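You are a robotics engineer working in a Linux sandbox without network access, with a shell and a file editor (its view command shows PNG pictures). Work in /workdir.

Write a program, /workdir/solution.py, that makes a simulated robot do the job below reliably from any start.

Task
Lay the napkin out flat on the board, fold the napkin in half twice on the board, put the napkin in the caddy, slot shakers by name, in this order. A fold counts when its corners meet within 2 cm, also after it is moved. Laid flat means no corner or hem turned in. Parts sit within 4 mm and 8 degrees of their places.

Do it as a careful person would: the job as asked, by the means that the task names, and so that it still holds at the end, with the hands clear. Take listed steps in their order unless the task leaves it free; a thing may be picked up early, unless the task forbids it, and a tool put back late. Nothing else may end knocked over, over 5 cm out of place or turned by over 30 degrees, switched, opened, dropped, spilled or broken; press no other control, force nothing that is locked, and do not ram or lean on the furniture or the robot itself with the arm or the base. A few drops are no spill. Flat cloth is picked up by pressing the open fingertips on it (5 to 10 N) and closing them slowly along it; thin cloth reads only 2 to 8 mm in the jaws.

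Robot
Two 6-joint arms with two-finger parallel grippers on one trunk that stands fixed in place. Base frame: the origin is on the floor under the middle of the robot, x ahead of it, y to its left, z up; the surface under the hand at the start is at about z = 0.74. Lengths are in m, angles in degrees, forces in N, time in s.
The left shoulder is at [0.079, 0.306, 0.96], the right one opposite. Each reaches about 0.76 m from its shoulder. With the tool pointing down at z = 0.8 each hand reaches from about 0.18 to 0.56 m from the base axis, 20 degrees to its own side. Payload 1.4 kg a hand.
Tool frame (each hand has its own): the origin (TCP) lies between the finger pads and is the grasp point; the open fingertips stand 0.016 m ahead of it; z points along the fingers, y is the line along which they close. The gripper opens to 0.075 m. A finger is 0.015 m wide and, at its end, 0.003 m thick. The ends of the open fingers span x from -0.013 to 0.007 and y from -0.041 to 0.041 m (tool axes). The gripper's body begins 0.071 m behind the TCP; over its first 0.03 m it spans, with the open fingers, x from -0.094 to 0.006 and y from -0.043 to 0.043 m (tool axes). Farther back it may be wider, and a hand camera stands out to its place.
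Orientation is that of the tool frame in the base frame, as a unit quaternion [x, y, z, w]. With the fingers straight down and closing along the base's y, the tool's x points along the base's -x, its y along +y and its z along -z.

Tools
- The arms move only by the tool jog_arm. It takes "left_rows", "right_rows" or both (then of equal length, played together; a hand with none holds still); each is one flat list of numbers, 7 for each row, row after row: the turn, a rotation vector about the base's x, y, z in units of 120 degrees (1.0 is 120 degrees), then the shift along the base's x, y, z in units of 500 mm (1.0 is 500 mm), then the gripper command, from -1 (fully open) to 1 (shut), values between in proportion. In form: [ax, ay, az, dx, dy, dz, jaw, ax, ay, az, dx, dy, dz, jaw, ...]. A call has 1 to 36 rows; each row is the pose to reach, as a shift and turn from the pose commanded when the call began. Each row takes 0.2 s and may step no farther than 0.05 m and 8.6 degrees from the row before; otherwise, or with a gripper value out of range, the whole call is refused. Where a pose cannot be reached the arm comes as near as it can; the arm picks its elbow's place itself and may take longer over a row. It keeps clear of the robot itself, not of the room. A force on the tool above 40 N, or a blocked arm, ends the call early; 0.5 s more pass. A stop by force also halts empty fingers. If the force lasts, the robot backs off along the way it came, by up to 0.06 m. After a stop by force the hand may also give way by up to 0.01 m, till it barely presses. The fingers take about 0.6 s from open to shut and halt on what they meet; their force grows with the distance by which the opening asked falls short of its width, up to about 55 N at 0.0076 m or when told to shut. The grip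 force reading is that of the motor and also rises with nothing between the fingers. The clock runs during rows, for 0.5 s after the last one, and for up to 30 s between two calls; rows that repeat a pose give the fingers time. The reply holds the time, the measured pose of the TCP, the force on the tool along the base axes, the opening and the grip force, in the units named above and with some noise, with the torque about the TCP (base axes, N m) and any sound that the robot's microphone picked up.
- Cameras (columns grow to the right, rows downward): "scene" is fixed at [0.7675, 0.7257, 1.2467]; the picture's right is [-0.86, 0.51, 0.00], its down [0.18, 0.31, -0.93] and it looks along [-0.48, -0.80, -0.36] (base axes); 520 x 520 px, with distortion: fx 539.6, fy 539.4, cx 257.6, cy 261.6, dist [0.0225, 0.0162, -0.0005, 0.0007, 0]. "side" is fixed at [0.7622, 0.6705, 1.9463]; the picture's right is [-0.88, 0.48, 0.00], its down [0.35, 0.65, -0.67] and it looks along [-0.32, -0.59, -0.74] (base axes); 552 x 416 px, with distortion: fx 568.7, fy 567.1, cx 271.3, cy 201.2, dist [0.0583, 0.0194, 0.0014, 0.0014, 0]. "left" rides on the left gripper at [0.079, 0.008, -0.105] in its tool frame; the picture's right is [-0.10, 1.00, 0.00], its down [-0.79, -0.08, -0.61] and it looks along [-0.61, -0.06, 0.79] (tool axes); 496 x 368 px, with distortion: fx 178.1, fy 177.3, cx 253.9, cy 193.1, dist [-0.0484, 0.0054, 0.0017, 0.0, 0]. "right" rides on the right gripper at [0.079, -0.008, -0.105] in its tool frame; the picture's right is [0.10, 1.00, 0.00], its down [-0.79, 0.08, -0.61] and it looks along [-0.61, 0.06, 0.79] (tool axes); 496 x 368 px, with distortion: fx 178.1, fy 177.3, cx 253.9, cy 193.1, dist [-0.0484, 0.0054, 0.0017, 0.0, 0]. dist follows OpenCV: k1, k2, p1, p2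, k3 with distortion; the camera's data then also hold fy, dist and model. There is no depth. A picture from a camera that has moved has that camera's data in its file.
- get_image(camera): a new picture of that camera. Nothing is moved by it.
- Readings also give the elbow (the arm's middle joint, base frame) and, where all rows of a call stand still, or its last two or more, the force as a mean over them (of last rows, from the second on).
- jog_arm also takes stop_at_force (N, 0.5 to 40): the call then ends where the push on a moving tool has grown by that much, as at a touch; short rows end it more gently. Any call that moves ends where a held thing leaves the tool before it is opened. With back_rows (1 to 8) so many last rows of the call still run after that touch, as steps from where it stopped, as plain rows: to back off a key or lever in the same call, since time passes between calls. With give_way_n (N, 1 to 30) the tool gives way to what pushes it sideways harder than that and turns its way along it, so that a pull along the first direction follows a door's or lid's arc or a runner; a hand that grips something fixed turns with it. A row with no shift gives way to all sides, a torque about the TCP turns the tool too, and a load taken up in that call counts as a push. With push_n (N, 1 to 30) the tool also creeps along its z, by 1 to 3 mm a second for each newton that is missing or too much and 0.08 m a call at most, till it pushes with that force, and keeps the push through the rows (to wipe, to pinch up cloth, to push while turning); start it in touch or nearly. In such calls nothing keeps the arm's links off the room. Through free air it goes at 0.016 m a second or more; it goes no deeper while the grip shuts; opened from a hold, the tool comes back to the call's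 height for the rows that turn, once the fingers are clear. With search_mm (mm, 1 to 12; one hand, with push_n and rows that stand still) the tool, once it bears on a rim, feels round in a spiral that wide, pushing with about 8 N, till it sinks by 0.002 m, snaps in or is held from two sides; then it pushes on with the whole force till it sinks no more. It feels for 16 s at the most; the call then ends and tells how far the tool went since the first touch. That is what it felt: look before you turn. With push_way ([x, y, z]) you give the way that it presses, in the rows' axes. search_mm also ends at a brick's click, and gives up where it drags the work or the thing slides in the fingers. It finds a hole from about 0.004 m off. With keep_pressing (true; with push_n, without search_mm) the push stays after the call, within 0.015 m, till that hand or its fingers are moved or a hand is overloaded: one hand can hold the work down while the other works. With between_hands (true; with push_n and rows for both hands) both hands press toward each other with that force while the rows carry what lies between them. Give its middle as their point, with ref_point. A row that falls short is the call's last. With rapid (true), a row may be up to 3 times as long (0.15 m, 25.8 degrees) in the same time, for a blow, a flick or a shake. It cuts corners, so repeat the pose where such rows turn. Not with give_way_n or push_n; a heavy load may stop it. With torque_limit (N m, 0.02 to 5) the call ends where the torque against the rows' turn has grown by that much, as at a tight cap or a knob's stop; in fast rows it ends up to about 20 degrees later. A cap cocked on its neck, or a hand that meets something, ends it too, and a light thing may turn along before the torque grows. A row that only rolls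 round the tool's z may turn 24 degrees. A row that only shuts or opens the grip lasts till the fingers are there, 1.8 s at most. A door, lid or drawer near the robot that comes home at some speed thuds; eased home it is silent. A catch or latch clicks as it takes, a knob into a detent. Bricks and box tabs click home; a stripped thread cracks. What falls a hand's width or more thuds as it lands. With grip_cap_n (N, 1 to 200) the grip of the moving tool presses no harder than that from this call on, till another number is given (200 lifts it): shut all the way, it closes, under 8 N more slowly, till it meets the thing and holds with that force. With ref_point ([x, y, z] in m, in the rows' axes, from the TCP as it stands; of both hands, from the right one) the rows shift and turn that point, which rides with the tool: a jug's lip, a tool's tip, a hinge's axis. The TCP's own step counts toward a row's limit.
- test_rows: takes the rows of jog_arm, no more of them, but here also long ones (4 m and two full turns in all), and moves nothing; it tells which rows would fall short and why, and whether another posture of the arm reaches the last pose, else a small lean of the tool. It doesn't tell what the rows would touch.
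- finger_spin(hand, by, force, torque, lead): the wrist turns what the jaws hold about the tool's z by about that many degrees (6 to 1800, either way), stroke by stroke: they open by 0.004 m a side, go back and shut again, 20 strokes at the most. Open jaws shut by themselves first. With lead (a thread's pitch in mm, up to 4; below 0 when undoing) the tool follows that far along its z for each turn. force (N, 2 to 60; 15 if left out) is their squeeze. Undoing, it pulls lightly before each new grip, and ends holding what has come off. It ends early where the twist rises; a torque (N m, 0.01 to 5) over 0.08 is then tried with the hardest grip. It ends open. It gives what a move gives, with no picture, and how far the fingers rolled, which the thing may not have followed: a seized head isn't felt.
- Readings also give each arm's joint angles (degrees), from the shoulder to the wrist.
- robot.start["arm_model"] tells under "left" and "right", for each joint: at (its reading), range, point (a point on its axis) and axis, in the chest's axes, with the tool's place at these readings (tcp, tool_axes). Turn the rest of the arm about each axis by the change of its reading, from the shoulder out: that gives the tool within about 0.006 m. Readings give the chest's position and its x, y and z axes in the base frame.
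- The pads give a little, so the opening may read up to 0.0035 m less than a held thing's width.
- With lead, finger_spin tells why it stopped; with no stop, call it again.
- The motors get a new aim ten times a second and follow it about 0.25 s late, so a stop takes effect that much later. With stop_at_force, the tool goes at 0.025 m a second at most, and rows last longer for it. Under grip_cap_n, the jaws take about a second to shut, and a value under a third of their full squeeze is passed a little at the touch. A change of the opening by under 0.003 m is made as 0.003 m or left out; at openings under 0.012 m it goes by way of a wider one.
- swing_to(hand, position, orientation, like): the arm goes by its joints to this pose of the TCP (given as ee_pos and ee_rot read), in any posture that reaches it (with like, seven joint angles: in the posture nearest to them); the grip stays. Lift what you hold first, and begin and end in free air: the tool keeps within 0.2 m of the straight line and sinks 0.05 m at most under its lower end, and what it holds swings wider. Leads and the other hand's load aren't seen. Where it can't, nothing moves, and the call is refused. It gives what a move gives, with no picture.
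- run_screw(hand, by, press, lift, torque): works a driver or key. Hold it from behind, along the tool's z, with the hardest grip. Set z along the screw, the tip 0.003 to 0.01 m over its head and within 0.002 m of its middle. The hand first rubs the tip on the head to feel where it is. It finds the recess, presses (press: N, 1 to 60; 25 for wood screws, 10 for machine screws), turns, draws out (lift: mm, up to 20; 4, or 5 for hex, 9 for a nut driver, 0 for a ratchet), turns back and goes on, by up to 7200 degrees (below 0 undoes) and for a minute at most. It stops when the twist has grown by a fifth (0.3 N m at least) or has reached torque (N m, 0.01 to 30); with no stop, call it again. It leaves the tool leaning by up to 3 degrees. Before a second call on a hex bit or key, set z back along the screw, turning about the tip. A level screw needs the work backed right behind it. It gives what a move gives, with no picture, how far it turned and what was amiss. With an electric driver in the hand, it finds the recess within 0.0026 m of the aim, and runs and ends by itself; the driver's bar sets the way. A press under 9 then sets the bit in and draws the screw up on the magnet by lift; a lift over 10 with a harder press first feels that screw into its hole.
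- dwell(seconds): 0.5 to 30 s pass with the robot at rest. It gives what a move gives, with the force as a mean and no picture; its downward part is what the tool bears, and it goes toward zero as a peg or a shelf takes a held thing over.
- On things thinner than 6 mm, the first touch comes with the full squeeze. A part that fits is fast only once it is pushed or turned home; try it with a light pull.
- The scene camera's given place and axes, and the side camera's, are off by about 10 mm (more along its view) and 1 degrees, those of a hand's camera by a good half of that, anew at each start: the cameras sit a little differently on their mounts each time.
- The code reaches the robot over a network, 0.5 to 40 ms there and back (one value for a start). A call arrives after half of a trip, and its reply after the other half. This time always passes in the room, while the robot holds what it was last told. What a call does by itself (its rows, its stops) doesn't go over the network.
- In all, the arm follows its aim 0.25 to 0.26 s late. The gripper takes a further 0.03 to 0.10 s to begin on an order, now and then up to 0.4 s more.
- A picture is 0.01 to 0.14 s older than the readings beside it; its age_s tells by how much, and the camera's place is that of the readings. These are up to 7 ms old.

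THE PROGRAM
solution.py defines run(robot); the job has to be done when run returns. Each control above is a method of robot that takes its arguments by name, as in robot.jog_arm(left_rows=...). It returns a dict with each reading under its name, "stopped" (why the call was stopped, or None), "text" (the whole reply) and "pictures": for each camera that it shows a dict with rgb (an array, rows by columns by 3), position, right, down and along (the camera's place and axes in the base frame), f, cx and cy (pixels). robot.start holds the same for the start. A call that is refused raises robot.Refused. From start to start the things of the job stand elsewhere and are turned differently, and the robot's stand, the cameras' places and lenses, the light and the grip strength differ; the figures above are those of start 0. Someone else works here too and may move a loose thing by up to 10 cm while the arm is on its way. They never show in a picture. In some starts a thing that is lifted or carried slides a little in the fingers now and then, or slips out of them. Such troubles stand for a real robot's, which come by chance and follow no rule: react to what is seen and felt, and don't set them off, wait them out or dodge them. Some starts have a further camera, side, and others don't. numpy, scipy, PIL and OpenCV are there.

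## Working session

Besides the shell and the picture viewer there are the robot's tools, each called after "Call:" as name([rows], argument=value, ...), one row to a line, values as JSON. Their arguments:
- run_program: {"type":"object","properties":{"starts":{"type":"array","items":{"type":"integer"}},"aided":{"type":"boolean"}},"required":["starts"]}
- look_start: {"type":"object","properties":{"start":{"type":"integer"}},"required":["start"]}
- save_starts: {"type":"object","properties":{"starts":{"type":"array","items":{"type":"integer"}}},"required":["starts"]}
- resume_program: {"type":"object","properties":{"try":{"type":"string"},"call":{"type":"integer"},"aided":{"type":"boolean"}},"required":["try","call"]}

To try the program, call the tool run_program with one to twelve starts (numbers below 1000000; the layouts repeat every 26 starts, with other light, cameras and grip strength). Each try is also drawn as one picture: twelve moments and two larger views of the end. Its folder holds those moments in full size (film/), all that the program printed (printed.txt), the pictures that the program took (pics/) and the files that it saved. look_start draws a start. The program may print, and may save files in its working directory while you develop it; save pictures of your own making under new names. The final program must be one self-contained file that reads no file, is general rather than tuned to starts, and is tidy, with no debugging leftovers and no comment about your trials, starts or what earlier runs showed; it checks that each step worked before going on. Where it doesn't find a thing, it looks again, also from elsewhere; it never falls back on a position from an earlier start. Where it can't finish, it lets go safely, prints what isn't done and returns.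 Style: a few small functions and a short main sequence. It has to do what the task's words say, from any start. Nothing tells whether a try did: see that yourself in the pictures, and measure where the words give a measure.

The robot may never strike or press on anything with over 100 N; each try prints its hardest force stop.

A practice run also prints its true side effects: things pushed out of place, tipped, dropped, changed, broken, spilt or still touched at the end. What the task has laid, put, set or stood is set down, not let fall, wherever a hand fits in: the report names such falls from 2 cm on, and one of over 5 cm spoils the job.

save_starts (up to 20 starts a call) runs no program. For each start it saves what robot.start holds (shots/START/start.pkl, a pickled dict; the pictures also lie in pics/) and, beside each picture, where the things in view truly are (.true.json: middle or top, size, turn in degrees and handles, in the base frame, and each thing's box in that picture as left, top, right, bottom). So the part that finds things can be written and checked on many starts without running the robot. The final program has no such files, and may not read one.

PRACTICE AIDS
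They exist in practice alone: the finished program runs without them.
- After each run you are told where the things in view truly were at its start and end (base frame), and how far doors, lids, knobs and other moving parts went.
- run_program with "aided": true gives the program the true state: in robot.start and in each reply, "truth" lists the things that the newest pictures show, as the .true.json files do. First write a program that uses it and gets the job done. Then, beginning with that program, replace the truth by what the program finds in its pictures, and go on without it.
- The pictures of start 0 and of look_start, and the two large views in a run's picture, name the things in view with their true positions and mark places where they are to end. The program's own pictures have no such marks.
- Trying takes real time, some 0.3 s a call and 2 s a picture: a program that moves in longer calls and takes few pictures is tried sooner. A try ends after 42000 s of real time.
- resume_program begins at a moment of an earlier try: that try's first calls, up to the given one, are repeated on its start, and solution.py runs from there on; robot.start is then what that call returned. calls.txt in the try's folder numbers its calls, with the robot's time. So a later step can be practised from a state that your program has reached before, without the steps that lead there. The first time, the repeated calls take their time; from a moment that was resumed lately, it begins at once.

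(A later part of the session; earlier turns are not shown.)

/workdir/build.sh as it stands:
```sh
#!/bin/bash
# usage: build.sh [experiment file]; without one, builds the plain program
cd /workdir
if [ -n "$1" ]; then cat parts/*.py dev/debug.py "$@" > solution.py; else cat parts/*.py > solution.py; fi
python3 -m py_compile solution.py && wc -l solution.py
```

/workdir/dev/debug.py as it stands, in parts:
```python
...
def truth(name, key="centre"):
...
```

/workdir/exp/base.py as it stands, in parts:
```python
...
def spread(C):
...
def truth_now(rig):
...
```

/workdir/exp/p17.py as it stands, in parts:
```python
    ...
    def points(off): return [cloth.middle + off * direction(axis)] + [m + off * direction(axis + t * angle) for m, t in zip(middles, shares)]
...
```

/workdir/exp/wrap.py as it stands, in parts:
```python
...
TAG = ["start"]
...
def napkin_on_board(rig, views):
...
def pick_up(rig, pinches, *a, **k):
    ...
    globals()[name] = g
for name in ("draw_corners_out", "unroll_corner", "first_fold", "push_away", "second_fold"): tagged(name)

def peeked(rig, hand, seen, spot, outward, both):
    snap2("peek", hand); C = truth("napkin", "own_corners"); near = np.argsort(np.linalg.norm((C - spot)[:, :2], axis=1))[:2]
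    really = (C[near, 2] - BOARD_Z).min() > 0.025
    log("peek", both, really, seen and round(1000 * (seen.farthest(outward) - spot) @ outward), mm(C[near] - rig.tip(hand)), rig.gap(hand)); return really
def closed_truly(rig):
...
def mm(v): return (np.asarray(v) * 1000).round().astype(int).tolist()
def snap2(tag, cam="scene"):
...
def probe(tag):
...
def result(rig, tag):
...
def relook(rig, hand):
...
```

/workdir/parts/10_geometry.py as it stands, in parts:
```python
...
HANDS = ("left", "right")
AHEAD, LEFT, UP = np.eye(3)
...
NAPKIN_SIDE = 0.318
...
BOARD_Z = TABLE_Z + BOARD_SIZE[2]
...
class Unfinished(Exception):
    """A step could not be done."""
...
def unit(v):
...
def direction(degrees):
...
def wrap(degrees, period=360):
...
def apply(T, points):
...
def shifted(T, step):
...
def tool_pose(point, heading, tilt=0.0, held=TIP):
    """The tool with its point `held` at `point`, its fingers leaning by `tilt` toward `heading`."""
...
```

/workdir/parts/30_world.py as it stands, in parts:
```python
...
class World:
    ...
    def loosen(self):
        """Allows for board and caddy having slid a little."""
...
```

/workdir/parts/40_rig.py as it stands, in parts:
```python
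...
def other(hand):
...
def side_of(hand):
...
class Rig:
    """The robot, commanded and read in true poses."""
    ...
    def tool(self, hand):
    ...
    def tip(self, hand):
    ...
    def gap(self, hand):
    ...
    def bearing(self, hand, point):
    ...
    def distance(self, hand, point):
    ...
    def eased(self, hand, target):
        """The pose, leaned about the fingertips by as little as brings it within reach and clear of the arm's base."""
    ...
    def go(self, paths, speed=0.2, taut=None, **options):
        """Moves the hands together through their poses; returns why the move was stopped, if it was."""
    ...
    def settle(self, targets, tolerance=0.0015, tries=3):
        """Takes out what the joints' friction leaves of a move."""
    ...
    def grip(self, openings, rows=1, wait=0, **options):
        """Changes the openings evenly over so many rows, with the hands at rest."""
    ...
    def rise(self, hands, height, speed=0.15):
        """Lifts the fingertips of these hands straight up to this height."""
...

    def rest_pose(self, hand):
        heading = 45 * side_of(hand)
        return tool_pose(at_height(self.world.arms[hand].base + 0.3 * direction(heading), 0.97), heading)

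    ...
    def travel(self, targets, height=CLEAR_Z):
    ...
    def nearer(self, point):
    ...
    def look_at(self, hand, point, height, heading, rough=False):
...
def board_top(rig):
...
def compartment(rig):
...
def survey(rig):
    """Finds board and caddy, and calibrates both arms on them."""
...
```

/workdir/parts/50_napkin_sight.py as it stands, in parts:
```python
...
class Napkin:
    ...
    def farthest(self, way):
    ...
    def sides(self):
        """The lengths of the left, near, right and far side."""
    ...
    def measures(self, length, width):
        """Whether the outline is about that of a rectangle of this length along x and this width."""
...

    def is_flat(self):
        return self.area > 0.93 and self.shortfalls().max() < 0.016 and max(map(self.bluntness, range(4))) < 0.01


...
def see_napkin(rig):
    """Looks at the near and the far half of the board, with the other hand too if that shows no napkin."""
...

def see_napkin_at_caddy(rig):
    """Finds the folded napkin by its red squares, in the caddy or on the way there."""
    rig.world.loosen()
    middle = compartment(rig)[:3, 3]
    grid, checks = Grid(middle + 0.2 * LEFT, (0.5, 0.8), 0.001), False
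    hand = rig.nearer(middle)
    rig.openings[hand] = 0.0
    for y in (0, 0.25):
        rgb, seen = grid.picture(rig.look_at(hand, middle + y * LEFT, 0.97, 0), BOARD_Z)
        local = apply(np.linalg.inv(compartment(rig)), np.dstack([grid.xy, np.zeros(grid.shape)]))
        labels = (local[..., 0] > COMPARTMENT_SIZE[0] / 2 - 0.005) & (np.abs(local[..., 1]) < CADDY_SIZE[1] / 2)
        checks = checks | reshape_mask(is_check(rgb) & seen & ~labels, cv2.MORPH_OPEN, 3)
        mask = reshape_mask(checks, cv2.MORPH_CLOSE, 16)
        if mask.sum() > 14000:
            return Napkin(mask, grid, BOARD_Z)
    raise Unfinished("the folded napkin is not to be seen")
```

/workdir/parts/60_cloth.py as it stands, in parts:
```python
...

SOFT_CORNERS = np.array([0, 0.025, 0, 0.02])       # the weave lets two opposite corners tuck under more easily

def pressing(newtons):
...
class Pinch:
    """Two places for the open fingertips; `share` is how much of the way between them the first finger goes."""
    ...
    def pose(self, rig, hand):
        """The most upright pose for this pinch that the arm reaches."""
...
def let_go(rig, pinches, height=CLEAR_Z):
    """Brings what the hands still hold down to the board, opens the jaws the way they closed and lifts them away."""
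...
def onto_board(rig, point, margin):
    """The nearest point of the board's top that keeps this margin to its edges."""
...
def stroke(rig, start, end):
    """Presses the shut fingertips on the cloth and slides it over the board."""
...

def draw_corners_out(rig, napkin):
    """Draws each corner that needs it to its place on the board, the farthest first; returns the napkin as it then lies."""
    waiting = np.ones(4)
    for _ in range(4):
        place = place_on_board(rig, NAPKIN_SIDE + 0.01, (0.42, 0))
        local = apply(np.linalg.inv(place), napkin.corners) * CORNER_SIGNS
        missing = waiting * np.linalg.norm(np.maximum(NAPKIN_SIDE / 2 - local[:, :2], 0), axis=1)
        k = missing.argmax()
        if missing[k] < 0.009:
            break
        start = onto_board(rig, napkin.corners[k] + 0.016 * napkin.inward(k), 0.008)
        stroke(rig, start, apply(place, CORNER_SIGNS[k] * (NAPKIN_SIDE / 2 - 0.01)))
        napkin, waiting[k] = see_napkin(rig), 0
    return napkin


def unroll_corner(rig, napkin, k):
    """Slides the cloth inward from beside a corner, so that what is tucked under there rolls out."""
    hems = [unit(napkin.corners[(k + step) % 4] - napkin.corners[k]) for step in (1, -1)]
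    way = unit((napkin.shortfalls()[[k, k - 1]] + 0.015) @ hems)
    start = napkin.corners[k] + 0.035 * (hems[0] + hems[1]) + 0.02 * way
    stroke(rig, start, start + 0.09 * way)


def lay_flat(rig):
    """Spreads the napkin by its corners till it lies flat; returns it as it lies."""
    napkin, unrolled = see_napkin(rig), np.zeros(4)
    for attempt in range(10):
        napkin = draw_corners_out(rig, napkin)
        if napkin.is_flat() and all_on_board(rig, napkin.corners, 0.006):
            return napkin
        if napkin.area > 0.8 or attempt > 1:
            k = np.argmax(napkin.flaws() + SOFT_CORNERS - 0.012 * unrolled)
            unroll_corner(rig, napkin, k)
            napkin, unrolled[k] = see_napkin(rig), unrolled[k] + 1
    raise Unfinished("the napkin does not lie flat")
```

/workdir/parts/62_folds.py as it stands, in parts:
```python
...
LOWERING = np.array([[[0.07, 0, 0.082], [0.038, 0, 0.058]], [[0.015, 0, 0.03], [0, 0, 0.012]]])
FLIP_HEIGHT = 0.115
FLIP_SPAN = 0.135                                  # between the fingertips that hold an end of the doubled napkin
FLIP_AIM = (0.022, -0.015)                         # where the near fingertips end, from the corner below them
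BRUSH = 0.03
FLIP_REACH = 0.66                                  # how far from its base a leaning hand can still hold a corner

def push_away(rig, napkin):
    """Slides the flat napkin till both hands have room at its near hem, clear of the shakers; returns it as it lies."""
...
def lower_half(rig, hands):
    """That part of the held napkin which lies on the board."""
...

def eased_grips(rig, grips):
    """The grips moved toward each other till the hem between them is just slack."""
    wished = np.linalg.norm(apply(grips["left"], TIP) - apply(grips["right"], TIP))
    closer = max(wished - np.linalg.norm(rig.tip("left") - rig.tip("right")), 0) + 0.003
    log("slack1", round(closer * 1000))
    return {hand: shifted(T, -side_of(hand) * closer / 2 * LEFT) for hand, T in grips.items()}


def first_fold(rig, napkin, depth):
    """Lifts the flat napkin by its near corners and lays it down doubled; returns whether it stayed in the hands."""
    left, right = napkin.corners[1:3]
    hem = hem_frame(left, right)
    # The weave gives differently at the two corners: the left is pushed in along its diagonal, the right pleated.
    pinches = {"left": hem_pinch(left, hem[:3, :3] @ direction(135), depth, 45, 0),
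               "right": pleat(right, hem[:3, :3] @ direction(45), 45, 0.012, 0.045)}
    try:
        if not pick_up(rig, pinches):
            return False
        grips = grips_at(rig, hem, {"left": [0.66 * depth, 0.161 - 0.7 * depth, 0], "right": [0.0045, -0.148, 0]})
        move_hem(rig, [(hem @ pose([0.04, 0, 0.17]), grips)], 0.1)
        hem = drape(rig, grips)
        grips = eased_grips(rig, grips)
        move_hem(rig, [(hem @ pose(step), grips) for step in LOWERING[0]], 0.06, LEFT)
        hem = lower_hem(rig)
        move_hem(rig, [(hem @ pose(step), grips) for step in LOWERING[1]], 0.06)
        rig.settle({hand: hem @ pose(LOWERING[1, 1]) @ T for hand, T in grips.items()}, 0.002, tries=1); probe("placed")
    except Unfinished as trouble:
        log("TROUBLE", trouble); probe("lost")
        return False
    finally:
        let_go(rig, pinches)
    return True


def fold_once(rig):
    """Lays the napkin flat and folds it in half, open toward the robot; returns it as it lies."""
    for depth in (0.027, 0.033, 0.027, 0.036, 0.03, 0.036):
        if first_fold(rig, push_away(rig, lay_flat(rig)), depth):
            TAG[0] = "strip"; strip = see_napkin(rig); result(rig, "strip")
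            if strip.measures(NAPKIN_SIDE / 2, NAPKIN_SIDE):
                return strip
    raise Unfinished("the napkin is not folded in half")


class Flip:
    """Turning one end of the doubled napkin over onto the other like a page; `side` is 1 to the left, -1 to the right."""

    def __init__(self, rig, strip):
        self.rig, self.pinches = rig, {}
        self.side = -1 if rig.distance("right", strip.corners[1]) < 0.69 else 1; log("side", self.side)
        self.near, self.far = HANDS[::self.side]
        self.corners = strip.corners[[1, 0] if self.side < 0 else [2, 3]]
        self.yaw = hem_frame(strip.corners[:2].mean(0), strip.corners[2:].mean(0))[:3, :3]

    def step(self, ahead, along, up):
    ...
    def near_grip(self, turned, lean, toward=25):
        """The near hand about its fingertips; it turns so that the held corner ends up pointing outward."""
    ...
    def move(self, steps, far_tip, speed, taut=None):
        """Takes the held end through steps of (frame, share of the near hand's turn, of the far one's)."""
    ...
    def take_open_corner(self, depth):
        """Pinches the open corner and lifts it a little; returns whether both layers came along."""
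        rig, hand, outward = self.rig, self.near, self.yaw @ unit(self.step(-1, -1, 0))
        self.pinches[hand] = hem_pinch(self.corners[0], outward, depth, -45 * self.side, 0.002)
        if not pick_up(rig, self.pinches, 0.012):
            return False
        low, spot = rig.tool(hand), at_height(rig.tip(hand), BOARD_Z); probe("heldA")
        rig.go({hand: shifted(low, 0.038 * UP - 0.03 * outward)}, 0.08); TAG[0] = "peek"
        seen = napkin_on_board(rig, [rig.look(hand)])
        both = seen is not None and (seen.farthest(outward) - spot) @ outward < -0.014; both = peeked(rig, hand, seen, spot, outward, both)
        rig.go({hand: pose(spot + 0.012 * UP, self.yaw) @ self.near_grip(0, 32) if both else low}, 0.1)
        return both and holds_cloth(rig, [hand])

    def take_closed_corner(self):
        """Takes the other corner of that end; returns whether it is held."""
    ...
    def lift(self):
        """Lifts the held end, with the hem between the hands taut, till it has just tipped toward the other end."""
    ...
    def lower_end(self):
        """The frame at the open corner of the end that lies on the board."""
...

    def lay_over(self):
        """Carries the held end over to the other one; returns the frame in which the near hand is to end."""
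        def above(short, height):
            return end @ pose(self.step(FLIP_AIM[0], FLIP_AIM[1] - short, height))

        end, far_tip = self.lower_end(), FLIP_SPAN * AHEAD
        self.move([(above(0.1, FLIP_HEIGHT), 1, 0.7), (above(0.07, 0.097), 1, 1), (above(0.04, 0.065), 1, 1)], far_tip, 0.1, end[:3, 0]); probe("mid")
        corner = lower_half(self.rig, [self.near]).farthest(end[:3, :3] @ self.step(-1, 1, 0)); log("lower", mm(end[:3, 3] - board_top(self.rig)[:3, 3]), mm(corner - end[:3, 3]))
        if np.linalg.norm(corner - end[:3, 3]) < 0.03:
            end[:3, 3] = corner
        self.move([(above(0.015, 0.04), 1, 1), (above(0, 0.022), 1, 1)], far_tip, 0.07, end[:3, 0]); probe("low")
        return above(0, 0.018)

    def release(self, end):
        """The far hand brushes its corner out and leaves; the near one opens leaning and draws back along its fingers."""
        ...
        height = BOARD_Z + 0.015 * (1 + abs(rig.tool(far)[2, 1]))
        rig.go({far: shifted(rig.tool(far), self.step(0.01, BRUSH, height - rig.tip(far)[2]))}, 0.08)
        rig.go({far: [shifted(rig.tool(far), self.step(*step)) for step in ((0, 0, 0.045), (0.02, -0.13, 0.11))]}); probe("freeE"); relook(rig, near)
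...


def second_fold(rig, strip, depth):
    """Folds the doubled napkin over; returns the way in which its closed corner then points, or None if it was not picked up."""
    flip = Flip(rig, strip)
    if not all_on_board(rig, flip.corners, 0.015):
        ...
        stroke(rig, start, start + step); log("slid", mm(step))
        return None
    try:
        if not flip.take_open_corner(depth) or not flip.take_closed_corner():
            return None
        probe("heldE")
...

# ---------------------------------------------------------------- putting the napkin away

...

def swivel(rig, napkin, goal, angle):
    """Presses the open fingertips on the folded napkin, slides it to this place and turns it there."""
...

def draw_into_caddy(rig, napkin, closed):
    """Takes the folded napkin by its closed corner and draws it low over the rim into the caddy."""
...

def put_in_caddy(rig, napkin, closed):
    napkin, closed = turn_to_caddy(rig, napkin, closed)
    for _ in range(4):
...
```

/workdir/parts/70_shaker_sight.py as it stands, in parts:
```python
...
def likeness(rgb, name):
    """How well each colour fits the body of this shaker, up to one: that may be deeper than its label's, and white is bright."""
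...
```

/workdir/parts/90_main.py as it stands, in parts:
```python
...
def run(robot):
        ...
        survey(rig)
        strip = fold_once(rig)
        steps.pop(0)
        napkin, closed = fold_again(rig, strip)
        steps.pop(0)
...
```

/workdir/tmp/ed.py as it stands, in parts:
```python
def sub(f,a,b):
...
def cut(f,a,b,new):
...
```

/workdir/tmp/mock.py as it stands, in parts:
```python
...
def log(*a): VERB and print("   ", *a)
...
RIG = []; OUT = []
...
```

```bash
cd /workdir; for d in runs/11[89]_start*/; do n=$(grep -c "@unroll" $d/log.txt); if [ $n -ge 4 ]; then echo $d $n; grep "@" $d/log.txt | cut -c1-130 | head -24 | awk 'NR%2==0' | head -9; fi; done
```

```text
runs/118_start3208/ 5
[29 41s] @draw_c z[14  1  1  1] open 0.45 err [ 3 25  5  7] A0.44 [265 153 260 187] b[ -3 -18   1   3]
[54 77s] @draw_c z[13  1  1  1] open 0.72 err [ 3 28  4  6] A0.69 [305 281 264 211] b[1 7 9 1]
[79 109s] @unroll z[13  1  1  1] open 0.79 err [ 4 26  8  6] A0.80 [315 291 306 224] b[  2   5   7 -16]
[103 142s] @draw_c z[2 1 1 1] open 0.95 err [ 3 12  3  1] A0.93 [299 304 313 314] b[1 3 4 6]
[128 176s] @draw_c z[2 1 1 1] open 0.98 err [3 3 2 0] A0.96 [314 312 311 313] b[1 4 6 5]
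[161 221s] @first_ z[  1   1  99 100] open 0.62 err [73  2  1 58] A0.59 [202 314 189 348] b[-17   0   5   7]
[173 238s] @strip z[1 1 2 2] open 0.51 err [180   2   2 174] A0.60 [182 314 182 344] b[  2 -11   4   2]
[191 259s] @draw_c z[1 1 2 2] open 0.51 err [181   3  19 178] A0.57 [183 322 161 331] b[2 0 4 3]
[215 298s] @draw_c z[  1 -10  -4   2] open 0.51 err [150  10   3 149] A0.49 [155 292 156 321] b[1 5 3 5]
runs/119_start3160/ 10
[27 43s] @draw_c z[8 1 1 1] open 0.75 err [ 3 19 23  4] A0.73 [288 164 305 317] b[ -1 -22   0   5]
[50 73s] @draw_c z[8 1 1 1] open 0.92 err [ 3 25 27  3] A0.90 [308 259 317 311] b[-2 -4  3  5]
[73 102s] @unroll z[7 1 2 1] open 0.79 err [ 2 43 16  2] A0.77 [268 195 305 317] b[2 8 0 5]
[96 133s] @draw_c z[7 1 1 1] open 0.97 err [ 2  3 19  2] A0.95 [313 286 311 314] b[ 2  4 11  5]
[119 163s] @unroll z[7 1 1 1] open 0.81 err [ 2  2 24  2] A0.79 [270 208 316 318] b[ 2 -2 12  5]
[143 194s] @draw_c z[8 1 1 1] open 0.98 err [ 2  2 23  3] A0.96 [314 289 315 319] b[ 3  3 11  4]
[164 222s] @unroll z[8 1 1 2] open 0.82 err [ 2  2 26  3] A0.79 [315 229 279 318] b[2 3 3 5]
[189 253s] @draw_c z[4 1 1 1] open 0.99 err [ 3  3 24  1] A0.97 [314 286 316 318] b[ 3  2 11  4]
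[209 280s] @unroll z[3 1 1 1] open 0.82 err [ 3  4 23  0] A0.80 [275 201 317 316] b[ 3 -6 12  6]
runs/119_start3209/ 10
[30 44s] @draw_c z[14  1  1  1] open 0.71 err [ 2 29  3  8] A0.71 [295 284 304 199] b[0 8 4 1]
[54 84s] @draw_c z[1 1 1 1] open 0.91 err [ 3 27  5  0] A0.90 [301 278 306 315] b[2 5 3 6]
[78 115s] @unroll z[2 1 1 1] open 0.77 err [ 4 24  3  1] A0.75 [251 215 314 311] b[ 1 27  5  6]
[101 155s] @draw_c z[2 1 1 1] open 0.96 err [ 2 30  7  1] A0.93 [310 296 304 317] b[ 2 -2  4  5]
[125 188s] @draw_c z[1 1 1 1] open 0.97 err [ 2 19  3  1] A0.94 [307 290 313 318] b[3 0 4 7]
[148 222s] @draw_c z[1 1 1 1] open 0.95 err [ 3 25 10  2] A0.93 [313 291 302 309] b[3 2 1 6]
[174 260s] @draw_c z[1 1 1 1] open 0.97 err [ 3 23  4  1] A0.96 [310 292 314 317] b[3 2 5 5]
[199 292s] @draw_c z[1 1 1 1] open 0.98 err [ 2 20  4  1] A0.96 [313 293 316 315] b[3 5 2 5]
[221 329s] @draw_c z[1 1 1 1] open 0.97 err [ 2 15  3  2] A0.96 [312 295 316 318] b[3 1 3 5]
```

```bash
cd /workdir; cp -r parts parts_old119; grep -n "rise(" parts/*.py | grep -v "^\S*\s*rig.rise\|self.rise(\[" ; python3 tmp/notes.py 118,119 2>/dev/null | grep -i "meet" | head -5; grep -h "STOPPED" runs/11[89]_*/log.txt | sed 's/.*STOPPED//' | cut -c1-110 | sort | uniq -c | sort -rn | head; grep -l "TROUBLE\|was lost" runs/11[0-9]_*/log.txt | wc -l; grep -h "TROUBLE\|was lost" runs/11[0-9]_*/log.txt | cut -c1-120; grep -n "see_napkin(\|measures\|stroke(" parts/*.py | cut -c1-140
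```

```text
parts/40_rig.py:143:    def rise(self, hands, height, speed=0.15):
parts/80_shakers.py:109:    if not holds_shaker(rig, hand) or rig.rise([hand], CARRY_Z):
3199 253  left hand out of reach, approached as far as the arm can: row 2 (row 2: the arm would meet the other arm; short by 0.005 m and 1.0 degrees) left joints allow a turn about the tool's z of: [80.0, 0.0] 
3199 255  right hand out of reach, approached as far as the arm can: row 3 (row 3: the arm would meet the other arm; short by 0.013 m and 0.0 degrees) left joints allow a turn about the tool's z of: [60.0, -150
3205 142 freeE left hand out of reach, approached as far as the arm can: row 2 (row 2: the arm would meet the other arm; short by 0.013 m and 0.0 degrees) left joints allow a turn about the tool's z of: [10.0, 0.0]
3205 145 downA right hand out of reach, approached as far as the arm can: row 1 (row 1: the arm would meet the other arm; short by 0.0 m and 6.0 degrees) right joints allow a turn about the tool's z of: [0.0, -200.0
3205 146 downA right hand out of reach, approached as far as the arm can: row 1 (row 1: the arm would meet the other arm; short by 0.001 m and 6.0 degrees) right joints allow a turn about the tool's z of: [0.0, -200
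      2  stopped in row 4 (right hand): the arm was blocked; the commanded pose is now the measured one
      1  stopped in row 5 (left hand): the held thing left the tool; the commanded pose is now the measured one
      1  stopped in row 4 (left hand): the held thing left the tool; the commanded pose is now the measured one
      1  stopped in row 2 (left hand): the arm was blocked (arm near the other arm); the commanded pose is now the mea
2
    raise Unfinished("the napkin was lost while it was being folded")
<run_path>.Unfinished: the napkin was lost while it was being folded
    raise Unfinished("the napkin was lost while it was being folded")
<run_path>.Unfinished: the napkin was lost while it was being folded
parts/50_napkin_sight.py:79:    def measures(self, length, width):
parts/50_napkin_sight.py:102:def see_napkin(rig):
parts/60_cloth.py:114:def stroke(rig, start, end):
parts/60_cloth.py:141:        stroke(rig, start, apply(place, CORNER_SIGNS[k] * (NAPKIN_SIDE / 2 - 0.01)))
parts/60_cloth.py:142:        napkin, waiting[k] = see_napkin(rig), 0
parts/60_cloth.py:151:    stroke(rig, start, start + 0.09 * way)
parts/60_cloth.py:156:    napkin, unrolled = see_napkin(rig), np.zeros(4)
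parts/60_cloth.py:164:            napkin, unrolled[k] = see_napkin(rig), unrolled[k] + 1
parts/62_folds.py:26:        stroke(rig, start, start + step)
parts/62_folds.py:27:        napkin = see_napkin(rig)
parts/62_folds.py:119:            TAG[0] = "strip"; strip = see_napkin(rig); result(rig, "strip")
parts/62_folds.py:120:            if strip.measures(NAPKIN_SIDE / 2, NAPKIN_SIDE):
parts/62_folds.py:245:        stroke(rig, start, start + step); log("slid", mm(step))
parts/62_folds.py:262:        TAG[0] = "square" if closed else "again"; strip = see_napkin(rig); result(rig, TAG[0])
parts/62_folds.py:263:        if closed and strip.measures(NAPKIN_SIDE / 2, NAPKIN_SIDE / 2):
parts/62_folds.py:304:        TAG[0] = "swivelled"; napkin = see_napkin(rig); result(rig, "swivelled")
parts/62_folds.py:333:            stroke(rig, at_height(napkin.middle, BOARD_Z), at_height(compartment(rig)[:3, 3], BOARD_Z))
```

```bash
cd /workdir; grep -l "held thing left" runs/1[01][0-9]_*/log.txt | while read f; do echo $f; grep -B2 -A3 "held thing left" $f | cut -c1-200 | head -7; done | tail -60
```

```text
[111 158s] STOPPED stopped in row 16 (left hand): the held thing left the tool; the commanded pose is now the measured one
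[112 158s] #low [[-129, -98, 1], [-107, -58, 58], [-109, -55, 57], [-130, -90, 2]] tips [[102, 56, 60], [-100, -67, 60]] [0.0007, 0.0022]
[114 160s] #downE [[-129, -98, 1], [-107, -58, 58], [-109, -55, 57], [-130, -90, 2]] tips [[113, 45, 14], [-100, -67, 60]] [0.0007, 0.0022]
[120 169s] #freeE [[-128, -98, 1], [-107, -59, 58], [-109, -55, 57], [-129, -90, 2]] tips [[-165, 775, 213], [-101, -66, 59]] [0.0396, 0.0022]
runs/107_start1957/log.txt
[191 272s] checkpoint
[192 272s] =again [[-85, -161, 1], [-91, 134, 6], [-97, 141, 4], [-90, -145, 1]] pairs [[5, -16, 0], [6, -7, 2]] spread 302 open 0.48 top 30
[197 283s] STOPPED stopped in row 15 (right hand): the held thing left the tool; the commanded pose is now the measured one
[199 285s] pick True [('r', 't0', [-4, -4], 0.0026)]
[200 285s] #heldA [[-90, -152, 1], [-89, 140, 17], [-100, 143, 20], [-94, -135, 1]] tips [[-135, 517, 210], [-77, 129, 6]] [0.0438, 0.0026]
[210 299s] pick False [('l', 't3', [7, 5], 0.0)]
runs/109_start2602/log.txt
[112 156s] left hand out of reach, approached as far as the arm can row 1 (row 1: the arm can't take that pose from this posture; short by 0.0 m and 1.0 degrees)
[113 156s] left hand out of reach, approached as far as the arm can row 1 (row 1: the arm can't take that pose from this posture; short by 0.0 m and 1.0 degrees)
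[114 161s] STOPPED stopped in row 11 (left hand): the held thing left the tool; the commanded pose is now the measured one
[116 164s] rock [[-33, -16, -21, -20, -24, -28, -15], [8, 5, 7, 7, 7, 11, 8]]
[116 164s] pick True [('l', 't6', [10, -14], 0.0022)]
[117 164s] #heldA [[-72, -190, 26], [-152, 104, 1], [-148, 86, 3], [-65, -181, 37]] tips [[-56, -184, 29], [-239, -591, 205]] [0.0022, 0.0451]
runs/110_start2170/log.txt
[219 285s] checkpoint
[220 285s] =slid [[-157, -23, 1], [-133, -1, 3], [-141, 6, 1], [-147, -32, 15]] pairs [[-10, 9, -14], [8, -7, 2]] spread 41 open 0.25 top 28
[229 300s] STOPPED stopped in row 14 (right hand): the held thing left the tool; the commanded pose is now the measured one
[232 303s] rock [[24, -30, 31, 8, 1], [6, 8, 10, 9, 10]]
[232 303s] pick True [('r', 't0', [2, 0], 0.0029)]
[233 303s] #heldC [[-174, -42, 1], [-117, 0, 3], [-126, 9, 1], [-148, -36, 13]] tips [[-249, 726, 208], [-16, -143, 24]] [0.0394, 0.0029]
runs/111_start2222/log.txt
[173 231s] checkpoint
[174 231s] =square [[-86, 118, 5], [-99, 118, 7], [-104, 127, 4], [-85, 143, 2]] pairs [[-1, -25, 3], [5, -9, 3]] spread 29 open 0.28 top 24
[185 247s] STOPPED stopped in row 14 (right hand): the held thing left the tool; the commanded pose is now the measured one
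[186 247s] #hV [[-74, 114, 16], [-94, 112, 14], [-100, 115, 3], [-77, 116, 3]] tips [[-248, 726, 205], [-84, 112, 4]] [0.0543, 0.0087]
[189 250s] #gV [[-72, 122, 8], [-95, 122, 11], [-102, 132, 5], [-78, 144, 1]] tips [[-248, 726, 205], [-85, 115, 55]] [0.0543, 0.0179]
[204 270s] #hU [[-57, 122, 13], [-63, 123, 26], [-58, 136, 3], [-60, 144, 9]] tips [[-249, 725, 208], [-55, 131, 2]] [0.0543, 0.008]
runs/111_start2940/log.txt
[198 277s] #hU [[-111, -113, 3], [-83, -99, 16], [-71, -75, 16], [-94, -108, 7]] tips [[-239, 433, 212], [-67, -91, 8]] [0.0, 0.007]
[201 280s] #gU [[-121, -127, 4], [-96, -105, 6], [-86, -73, 8], [-106, -122, 1]] tips [[-239, 433, 212], [-78, -96, 27]] [0.0, 0.0179]
[212 297s] STOPPED stopped in row 15 (right hand): the held thing left the tool; the commanded pose is now the measured one
[213 297s] #hV [[-122, -115, 2], [-93, -114, 13], [-84, -64, 6], [-98, -110, 2]] tips [[-240, 433, 208], [-94, -114, 12]] [0.0, 0.007]
[216 300s] #gV [[-122, -119, 2], [-98, -103, 9], [-84, -64, 5], [-99, -112, 2]] tips [[-240, 433, 208], [-95, -111, 53]] [0.0, 0.0182]
[224 309s] @fixed z[2 9 5 2] open 0.28 err [129   5 121 209] A0.26 [176 120 135 166] b[  2 -24  -3   5]
runs/115_start3122/log.txt
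[121 172s] @fold2 z[44  1 12 58] open 0.45 err [154   7  12 197] A0.45 [158 282 190 288] b[ -4  11 -12  23]
[121 172s] checkpoint
[122 177s] STOPPED stopped in row 13 (right hand): the held thing left the tool; the commanded pose is now the measured one
[123 177s] #mid [[-135, 45, 92], [-123, 140, 1], [-130, 135, 8], [-147, 56, 102]] tips [[-140, 51, 86], [53, 8, 100]] [0.0015, 0.0]
[124 177s] @fold2 z[ 92   1   8 102] open 0.25 err [163  45  88  97] A0.29 [215 174  86 197] b[ 3 52  3 -1]
[124 177s] checkpoint
runs/119_start3159/log.txt
[230 299s] #heldE [[-105, -148, 1], [-79, 130, 13], [-36, 149, 24], [-107, -126, 2]] tips [[33, 153, 16], [-78, 131, 16]] [0.0013, 0.0021]
[230 299s] span [111, 19, 16] pull [-40, 120, 0]
[232 303s] STOPPED stopped in row 5 (left hand): the held thing left the tool; the commanded pose is now the measured one
[235 307s] clock 17:23:29 28
[235 307s] Traceback (most recent call last):
  File "solution.py", line 1897, in run
runs/119_start3173/log.txt
[53 82s] taken left 0 garlic 0.0338 [  1.1  -0.  -12.8]
[53 82s] checkpoint
[54 84s] STOPPED stopped in row 4 (left hand): the held thing left the tool; the commanded pose is now the measured one
[56 86s] astray [397, 241, 762]
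[61 90s]   cap [-1.5  1.   0. ] 0.826
[68 96s] taken left 0 chili 0.035 [  0.9  -0.  -12.3]
```

```bash
cd /workdir; cat > tmp/e120.py <<'EOF'
exec(open('/workdir/tmp/ed.py').read())
# rise: closed loop
cut('parts/40_rig.py','    def rise(self','    def rest_pose','''    def rise(self, hands, height, speed=0.15):
        """Lifts the fingertips of these hands straight up to this height; returns why that was stopped, if it was."""
        for slack in (0.005, 0.011, 0.011):
            low = {hand: height - self.tip(hand)[2] for hand in hands if self.tip(hand)[2] < height - slack}
            stopped = low and self.go({hand: shifted(self.tool(hand), step * UP) for hand, step in low.items()}, speed)
            if stopped or not low:
                break
        return stopped

''')
# seeing
cut('parts/50_napkin_sight.py','    def measures(','    def is_flat','''    def misfit(self, length, width):
        """How unlike a rectangle of this length along x and this width the outline is; under 1 is a good likeness."""
        return max(np.abs(self.sides() - np.tile([length, width], 2)).max() / 0.04,
                   abs(self.area - length * width / NAPKIN_SIDE ** 2) / 0.06)

''')
cut('parts/50_napkin_sight.py','def see_napkin(rig)','def see_napkin_at_caddy','''def see_napkin(rig, shape=None):
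    """Looks at the near and the far half of the board, with the other hand too if that shows no napkin of this shape."""
    rig.world.loosen()
    board, seen = board_top(rig), []
    hand = rig.nearer(board[:3, 3])
    for hand in (hand, other(hand)):
        rig.openings[hand] = 0.0
        napkin = napkin_on_board(rig, [rig.look_at(hand, apply(board, x * AHEAD), 0.96, 0) for x in (-0.085, 0.09)])
        if napkin and (shape is None or napkin.misfit(*shape) < 1):
            return napkin
        seen += [napkin] if napkin else []
    if not seen:
        raise Unfinished("the napkin is not to be seen on the board")
    return min(seen, key=lambda napkin: napkin.misfit(*shape))


''')
# cloth
sub('parts/60_cloth.py','np.array([0, 0.025, 0, 0.02])       #','np.array([0, 0.012, 0, 0.01])       #')
cut('parts/60_cloth.py','def stroke(rig','def draw_corners_out','''def stroke(rig, *points):
    """Presses the shut fingertips on the cloth at the first point and slides it through the others."""
    hand = min(HANDS, key=lambda hand: max(rig.distance(hand, point) for point in points))
    far = max(points, key=lambda point: rig.distance(hand, point))
    heading = 0 if rig.distance(hand, far) < 0.58 else rig.bearing(hand, far) - 90 * side_of(hand)
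    above = {hand: shifted(rig.eased(hand, tool_pose(far + 0.015 * UP, heading)), points[0] - far)}
    rig.openings[hand] = 0.0
    if not rig.travel(above):
        rig.settle(above, 0.002)
        rig.grip({hand: 0.0}, rows=8, **pressing(5))
        for share, ahead in ((1, points[1:]), (0.7, points[-1:])):
            path = [shifted(rig.tool(hand), share * (point - rig.tip(hand)) * [1, 1, 0]) for point in ahead]
            if rig.go({hand: path}, 0.06, **pressing(3)):
                break
    rig.rise([hand], BOARD_Z + 0.03, 0.08)


''')
sub('parts/60_cloth.py','''def lay_flat(rig):''','''def shake_out_corner(rig, napkin, k):
    """Lifts the cloth beside a corner till what is tucked under there hangs free, and trails it down again."""
    way = unit(napkin.middle - napkin.corners[k])
    spot = napkin.corners[k] + 0.06 * way
    hand = rig.nearer(spot)
    facing = rig.bearing(hand, spot)
    pinches = {hand: Pinch(spot - 0.0225 * direction(facing + 90), spot + 0.0225 * direction(facing + 90), facing)}
    if pick_up(rig, pinches):
        rig.go({hand: [shifted(rig.tool(hand), inward * way + up * UP) for inward, up in ((0, 0.08), (0.02, 0.07), (0.075, -0.005))]}, 0.1)
    let_go(rig, pinches)


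def lay_flat(rig):''')
sub('parts/60_cloth.py','''            unroll_corner(rig, napkin, k)
''','''            (shake_out_corner if unrolled[k] % 2 else unroll_corner)(rig, napkin, k)
''')
sub('parts/60_cloth.py','SOFT_CORNERS - 0.012 * unrolled)','SOFT_CORNERS - 0.015 * (unrolled // 2))')
# fold 1
F='parts/62_folds.py'
sub(F,'''FLIP_HEIGHT = 0.115
FLIP_SPAN = 0.135  ''','''# Where the fingertips end beside the hem's middle, by the side of the second fold, which shifts the layers of its end.
HEM_AIMS = {-1: {"left": [0.009, -0.004, 0], "right": [-0.005, -0.004, 0]},
            1: {"left": [0.003, 0.004, 0], "right": [0, 0.004, 0]}}
STRIP, SQUARE = (NAPKIN_SIDE / 2, NAPKIN_SIDE), (NAPKIN_SIDE / 2, NAPKIN_SIDE / 2)
TRAIL = 0.137                                      # a sliding cloth swings round a point this far behind the fingertips
FLIP_HEIGHT = 0.115
FLIP_SPAN = 0.138  ''')
sub(F,'FLIP_AIM = (0.022, -0.015) ','FLIP_AIM = (0.0135, -0.02) ')
sub(F,'BRUSH = 0.03\n','')
sub(F,'self.step(0.01, BRUSH, height','self.step(0.01, 0.02, height')
sub(F,'''def eased_grips(rig, grips):
    """The grips moved toward each other till the hem between them is just slack."""
''','''def eased_grips(rig, grips, side):
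    """The grips moved to their last places and toward each other till the hem between them is just slack."""
''')
sub(F,'shifted(T, -side_of(hand) * closer / 2 * LEFT) for','shifted(T, HEM_AIMS[side][hand] - side_of(hand) * closer / 2 * LEFT) for')
sub(F,'def first_fold(rig, napkin, depth):','def first_fold(rig, napkin, side, depth, least_gap):')
sub(F,'''        if not pick_up(rig, pinches):
            return False
        grips = grips_at''','''        if not pick_up(rig, pinches) or min(map(rig.gap, HANDS)) < least_gap:
            return False
        grips = grips_at''')
sub(F,'grips = eased_grips(rig, grips)','grips = eased_grips(rig, grips, side)')
cut(F,'def fold_once(rig)','class Flip','''def fold_once(rig, side):
    """Lays the napkin flat and folds it in half, open toward the robot; returns it as it lies."""
    for attempt, depth in enumerate((0.027, 0.028, 0.029, 0.031, 0.027, 0.034)):
        if first_fold(rig, push_away(rig, lay_flat(rig)), side, depth, 0.00135 if attempt < 2 else 0):
            TAG[0] = "strip"
            strip = see_napkin(rig, STRIP); result(rig, "strip")
            if strip.misfit(*STRIP) < 2:
                return strip
    raise Unfinished("the napkin is not folded in half")


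''')
sub(F,'''    def __init__(self, rig, strip):
        self.rig, self.pinches = rig, {}
        self.side = -1 if rig.distance("right", strip.corners[1]) < 0.69 else 1; log("side", self.side)
''','''    def __init__(self, rig, strip, side):
        self.rig, self.side, self.pinches = rig, side, {}
''')
sub(F,'''        rig.go({hand: shifted(low, 0.038 * UP - 0.03 * outward)}, 0.08); TAG[0] = "peek"
''','''        raised = {hand: shifted(low, spot + 0.05 * UP - 0.03 * outward - rig.tip(hand))}
        rig.go(raised, 0.08); TAG[0] = "peek"
        rig.settle(raised, 0.01, tries=2)
''')
sub(F,'@ outward < -0.014; both','@ outward < -0.006; both')
cut(F,'    def lay_over(self)','def second_fold','''    def aim(self, end, short, height):
        """The frame of the near fingertips, this short of their place over the lower end and this high."""
        return end @ pose(self.step(FLIP_AIM[0], FLIP_AIM[1] - short, height))

    def seen_again(self, end):
        """The frame of the lower end, moved to where its corner is now."""
        corner = lower_half(self.rig, [self.near]).farthest(end[:3, :3] @ self.step(-1, 1, 0)); log("lower", mm(end[:3, 3] - board_top(self.rig)[:3, 3]), mm(corner - end[:3, 3]))
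        return pose(corner, end[:3, :3]) if np.linalg.norm(corner - end[:3, 3]) < 0.04 else end

    def lay_over(self):
        """Carries the held end over to the other one; returns the frame of that."""
        end, far_tip = self.lower_end(), FLIP_SPAN * AHEAD
        steps = ((0.1, FLIP_HEIGHT, 0.7), (0.07, 0.097, 1), (0.04, 0.065, 1))
        self.move([(self.aim(end, short, height), 1, turned) for short, height, turned in steps], far_tip, 0.1, end[:3, 0]); probe("mid")
        end = self.seen_again(end)
        self.move([(self.aim(end, *step), 1, 1) for step in ((0.015, 0.04), (0, 0.022))], far_tip, 0.07, end[:3, 0]); probe("low")
        return end

    def free_closed_corner(self):
        """The far hand brushes its corner out and leaves."""
        rig, hand = self.rig, self.far
        rig.grip({hand: 0.03}, rows=4)
        height = BOARD_Z + 0.015 * (1 + abs(rig.tool(hand)[2, 1]))
        rig.go({hand: shifted(rig.tool(hand), self.step(0.01, 0.02, height - rig.tip(hand)[2]))}, 0.08)
        for ahead in (0, 0.03):
            if not rig.go({hand: [shifted(rig.tool(hand), self.step(*step)) for step in ((ahead, 0, 0.045), (ahead + 0.02, -0.13, 0.11))]}):
                break

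    def set_open_corner(self, end):
        """The near hand lays its corner on the one below, opens leaning and draws back along its fingers."""
        rig, hand = self.rig, self.near; probe("freeE")
        down = rig.eased(hand, self.aim(self.seen_again(end), 0, 0.018) @ self.near_grip(1, 45, 45))
        rig.go({hand: down}, 0.05)
        rig.settle({hand: down}, tries=2); probe("downA"); snap2("downA", hand); relook(rig, hand)
        rig.grip({hand: 0.03}, rows=4); probe("opened")
        rig.go({hand: shifted(down, -0.05 * down[:3, 2])}, 0.08)


''')
sub(F,'def second_fold(rig, strip, depth):','def second_fold(rig, strip, side, depth):')
sub(F,'''"""Folds the doubled napkin over; returns the way in which its closed corner then points, or None if it was not picked up."""
    flip = Flip(rig, strip)''','''"""Folds the doubled napkin over; returns whether it stayed in the hands."""
    flip = Flip(rig, strip, side)''')
cut(F,'''        return None
    try:
        if not flip.take''','# ---------------------------------------------------------------- putting','''        return False
    try:
        if not flip.take_open_corner(depth) or not flip.take_closed_corner():
            return False
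        probe("heldE")
        flip.lift(); probe("top2"); snap2("top2", flip.near)
        end = flip.lay_over()
        flip.free_closed_corner()
        flip.set_open_corner(end)
    except Unfinished as trouble:
        log("TROUBLE", trouble); probe("lost")
        return False
    finally:
        let_go(rig, flip.pinches)
    return True


def fold_again(rig, strip, side):
    """Folds the doubled napkin in half once more; returns it as it lies."""
    for depth in (0.03, 0.033, 0.03, 0.036, 0.033, 0.04):
        shape = SQUARE if second_fold(rig, strip, side, depth) else STRIP; TAG[0] = "square" if shape == SQUARE else "again"
        strip = see_napkin(rig, shape); result(rig, TAG[0])
        if strip.misfit(*SQUARE) < 1.5:
            return strip
        if strip.misfit(*STRIP) > 2:
            break
    raise Unfinished("the napkin is not folded twice")


''')
cut(F,'def swivel(rig','def draw_into_caddy','''def swing_round(rig, napkin, closed):
    """Slides the folded napkin by its closed corner, first away from the caddy's rim, then round toward the caddy."""
    start = napkin.farthest(direction(closed)) - 0.028 * direction(closed)
    pivot = start - TRAIL * direction(closed)
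    end = pivot - TRAIL * LEFT
    if closed > 20:
        pivot = pivot + (onto_board(rig, end, 0.012) - end)[1] * (LEFT + 0.5 * AHEAD)
    headings = np.linspace(closed + 10, -85, 8)
    stroke(rig, start, *(onto_board(rig, pivot + TRAIL * direction(heading), 0.012) for heading in headings))


def turn_to_caddy(rig, napkin, closed):
    """Turns the folded napkin till its closed corner points toward the caddy; returns it and that corner's heading."""
    for _ in range(3):
        if closed < -28:
            break
        swing_round(rig, napkin, closed); TAG[0] = "swivelled"
        napkin = see_napkin(rig); result(rig, "swivelled")
        closed = -65 + wrap(napkin.yaw + 45 + 65, 90); log("closed", round(closed), "truly", closed_truly(rig))
    return napkin, closed


''')
sub(F,'''def put_in_caddy(rig, napkin, closed):
    napkin, closed = turn_to_caddy(rig, napkin, closed)''','''def put_in_caddy(rig, napkin, side):
    napkin, closed = turn_to_caddy(rig, napkin, napkin.yaw - 45 * side)''')
M='parts/90_main.py'
sub(M,'''        strip = fold_once(rig)
''','''        side = 1 if board_top(rig)[1, 3] > 0.055 else -1
        strip = fold_once(rig, side)
''')
sub(M,'napkin, closed = fold_again(rig, strip)','napkin = fold_again(rig, strip, side)')
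sub(M,'put_in_caddy(rig, napkin, closed)','put_in_caddy(rig, napkin, side)')
sub('exp/wrap.py','rig.gap(hand)); return really','rig.gap(hand)); return both')
sub('exp/wrap.py','"draw_corners_out", "unroll_corner",','"draw_corners_out", "unroll_corner", "shake_out_corner",')
EOF
python3 tmp/e120.py
cat > exp/r5.py <<'EOF'
def clock(): log("clock", time.strftime("%H:%M:%S"), round(time.process_time()))
def experiment(robot):
    CAP[0] = 750; WALL[0] = time.time() + 75 * 60; clock()
    rig = Rig(robot); survey(rig); RIG[:] = [rig]
    side = 1 if board_top(rig)[1, 3] > 0.055 else -1; log("side", side)
    n = fold_once(rig, side); clock()
    try: n = fold_again(rig, n, side)
    finally: clock()
    if spread(truth("napkin", "own_corners")) > 70: return
    TAG[0] = "carry"; put_in_caddy(rig, n, side)
    log("in caddy", mm(apply(np.linalg.inv(compartment(rig)), truth_now(rig)))); clock()
EOF
cat tmp/mock.py | head -60; ./build.sh exp/base.py exp/wrap.py exp/r5.py
```

```text
"""Ideal kinematic stand-in for the robot: catches errors and tells leans and misses."""
import glob, pickle, json, sys, os, time
for f in sorted(glob.glob('/workdir/parts/*.py')): exec(open(f).read())
np.set_printoptions(suppress=True, linewidth=200, precision=3)
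def log(*a): VERB and print("   ", *a)
VERB = 0
def probe(tag):
    r = RIG[0]; OUT.append("%s[%s]" % (tag, " ".join("%s%d" % (h[0], round(np.degrees(np.arccos(min(1, -r.tool(h)[2, 2]))))) + ("!%d" % (1000 * r.robot.miss[h]) if r.robot.miss[h] > 0.002 else "") for h in HANDS)))
    r.robot.miss = dict.fromkeys(HANDS, 0)
def snap2(*a): pass
def rocked(*a): pass
class Fake:
    def __init__(s, k):
        s.start = pickle.load(open(f'/workdir/shots/{k}/start.pkl', 'rb')); s.r = dict(s.start); s.miss = dict.fromkeys(HANDS, 0); s.t = 0
        s.arms = {h: Arm(s.start["arm_model"][h], s.start["chest position"]) for h in HANDS}
    def jog_arm(s, **kw):
        s.r = dict(s.r, stopped=None, text="")
        for h in HANDS:
            if h + "_rows" in kw:
                rows = np.reshape(kw[h + "_rows"], (-1, 7)); assert len(rows) <= 36; A = pose(s.r[h + "_ee_pos"], Rotation.from_quat(s.r[h + "_ee_rot"]).as_matrix()); n = len(rows)
                for row in rows[::-3][::-1]:
                    T = nudged(A, np.r_[row[3:6] * 0.5, np.radians(row[:3] * 120)]); q, m = s.arms[h].solve(T); s.miss[h] = max(s.miss[h], m)
                if "push_n" in kw: T[2, 3] -= apply(T, TIP)[2] - BOARD_Z
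                s.r[h + "_ee_pos"], s.r[h + "_ee_rot"] = T[:3, 3], Rotation.from_matrix(T[:3, :3]).as_quat()
                s.r[h + "_joint angles"] = np.insert(np.degrees(q), 2, 0); s.r[h + "_finger_gap"] = max((1 - row[6]) / 2 * 0.075, 0.003)
        s.t += 0.2 * n + 0.5
        return s.r
    def test_rows(s, **kw): return dict(text="every row is in reach")
RIG = []; OUT = []
def make(k):
    rig = Rig(Fake(k)); T = {}; RIG[:] = [rig]; OUT[:] = []
    for f in glob.glob(f'/workdir/shots/{k}/pics/*.true.json'):
        for t in json.load(open(f))['things']: T.setdefault(t['name'], t)
    c = np.array(T['caddy'].get('top', T['caddy'].get('centre'))); c[0] += 0.036 * ('top' in T['caddy']); b = T['board'].get('top', T['board'].get('centre'))
    rig.world.reset("board", b); rig.world.reset("caddy", c); rig.look = lambda *a, **k: None; rig.things = T
    return rig
def rect(x0, x1, y0, y1):
    g = Grid(((x0 + x1) / 2, (y0 + y1) / 2), (0.5, 0.5), 0.001)
    return Napkin((g.xy[..., 0] > x0) & (g.xy[..., 0] < x1) & (g.xy[..., 1] > y0) & (g.xy[..., 1] < y1), g, BOARD_Z)
SEEN = [None]
def napkin_on_board(rig, views): return SEEN[0]
2067 solution.py
```

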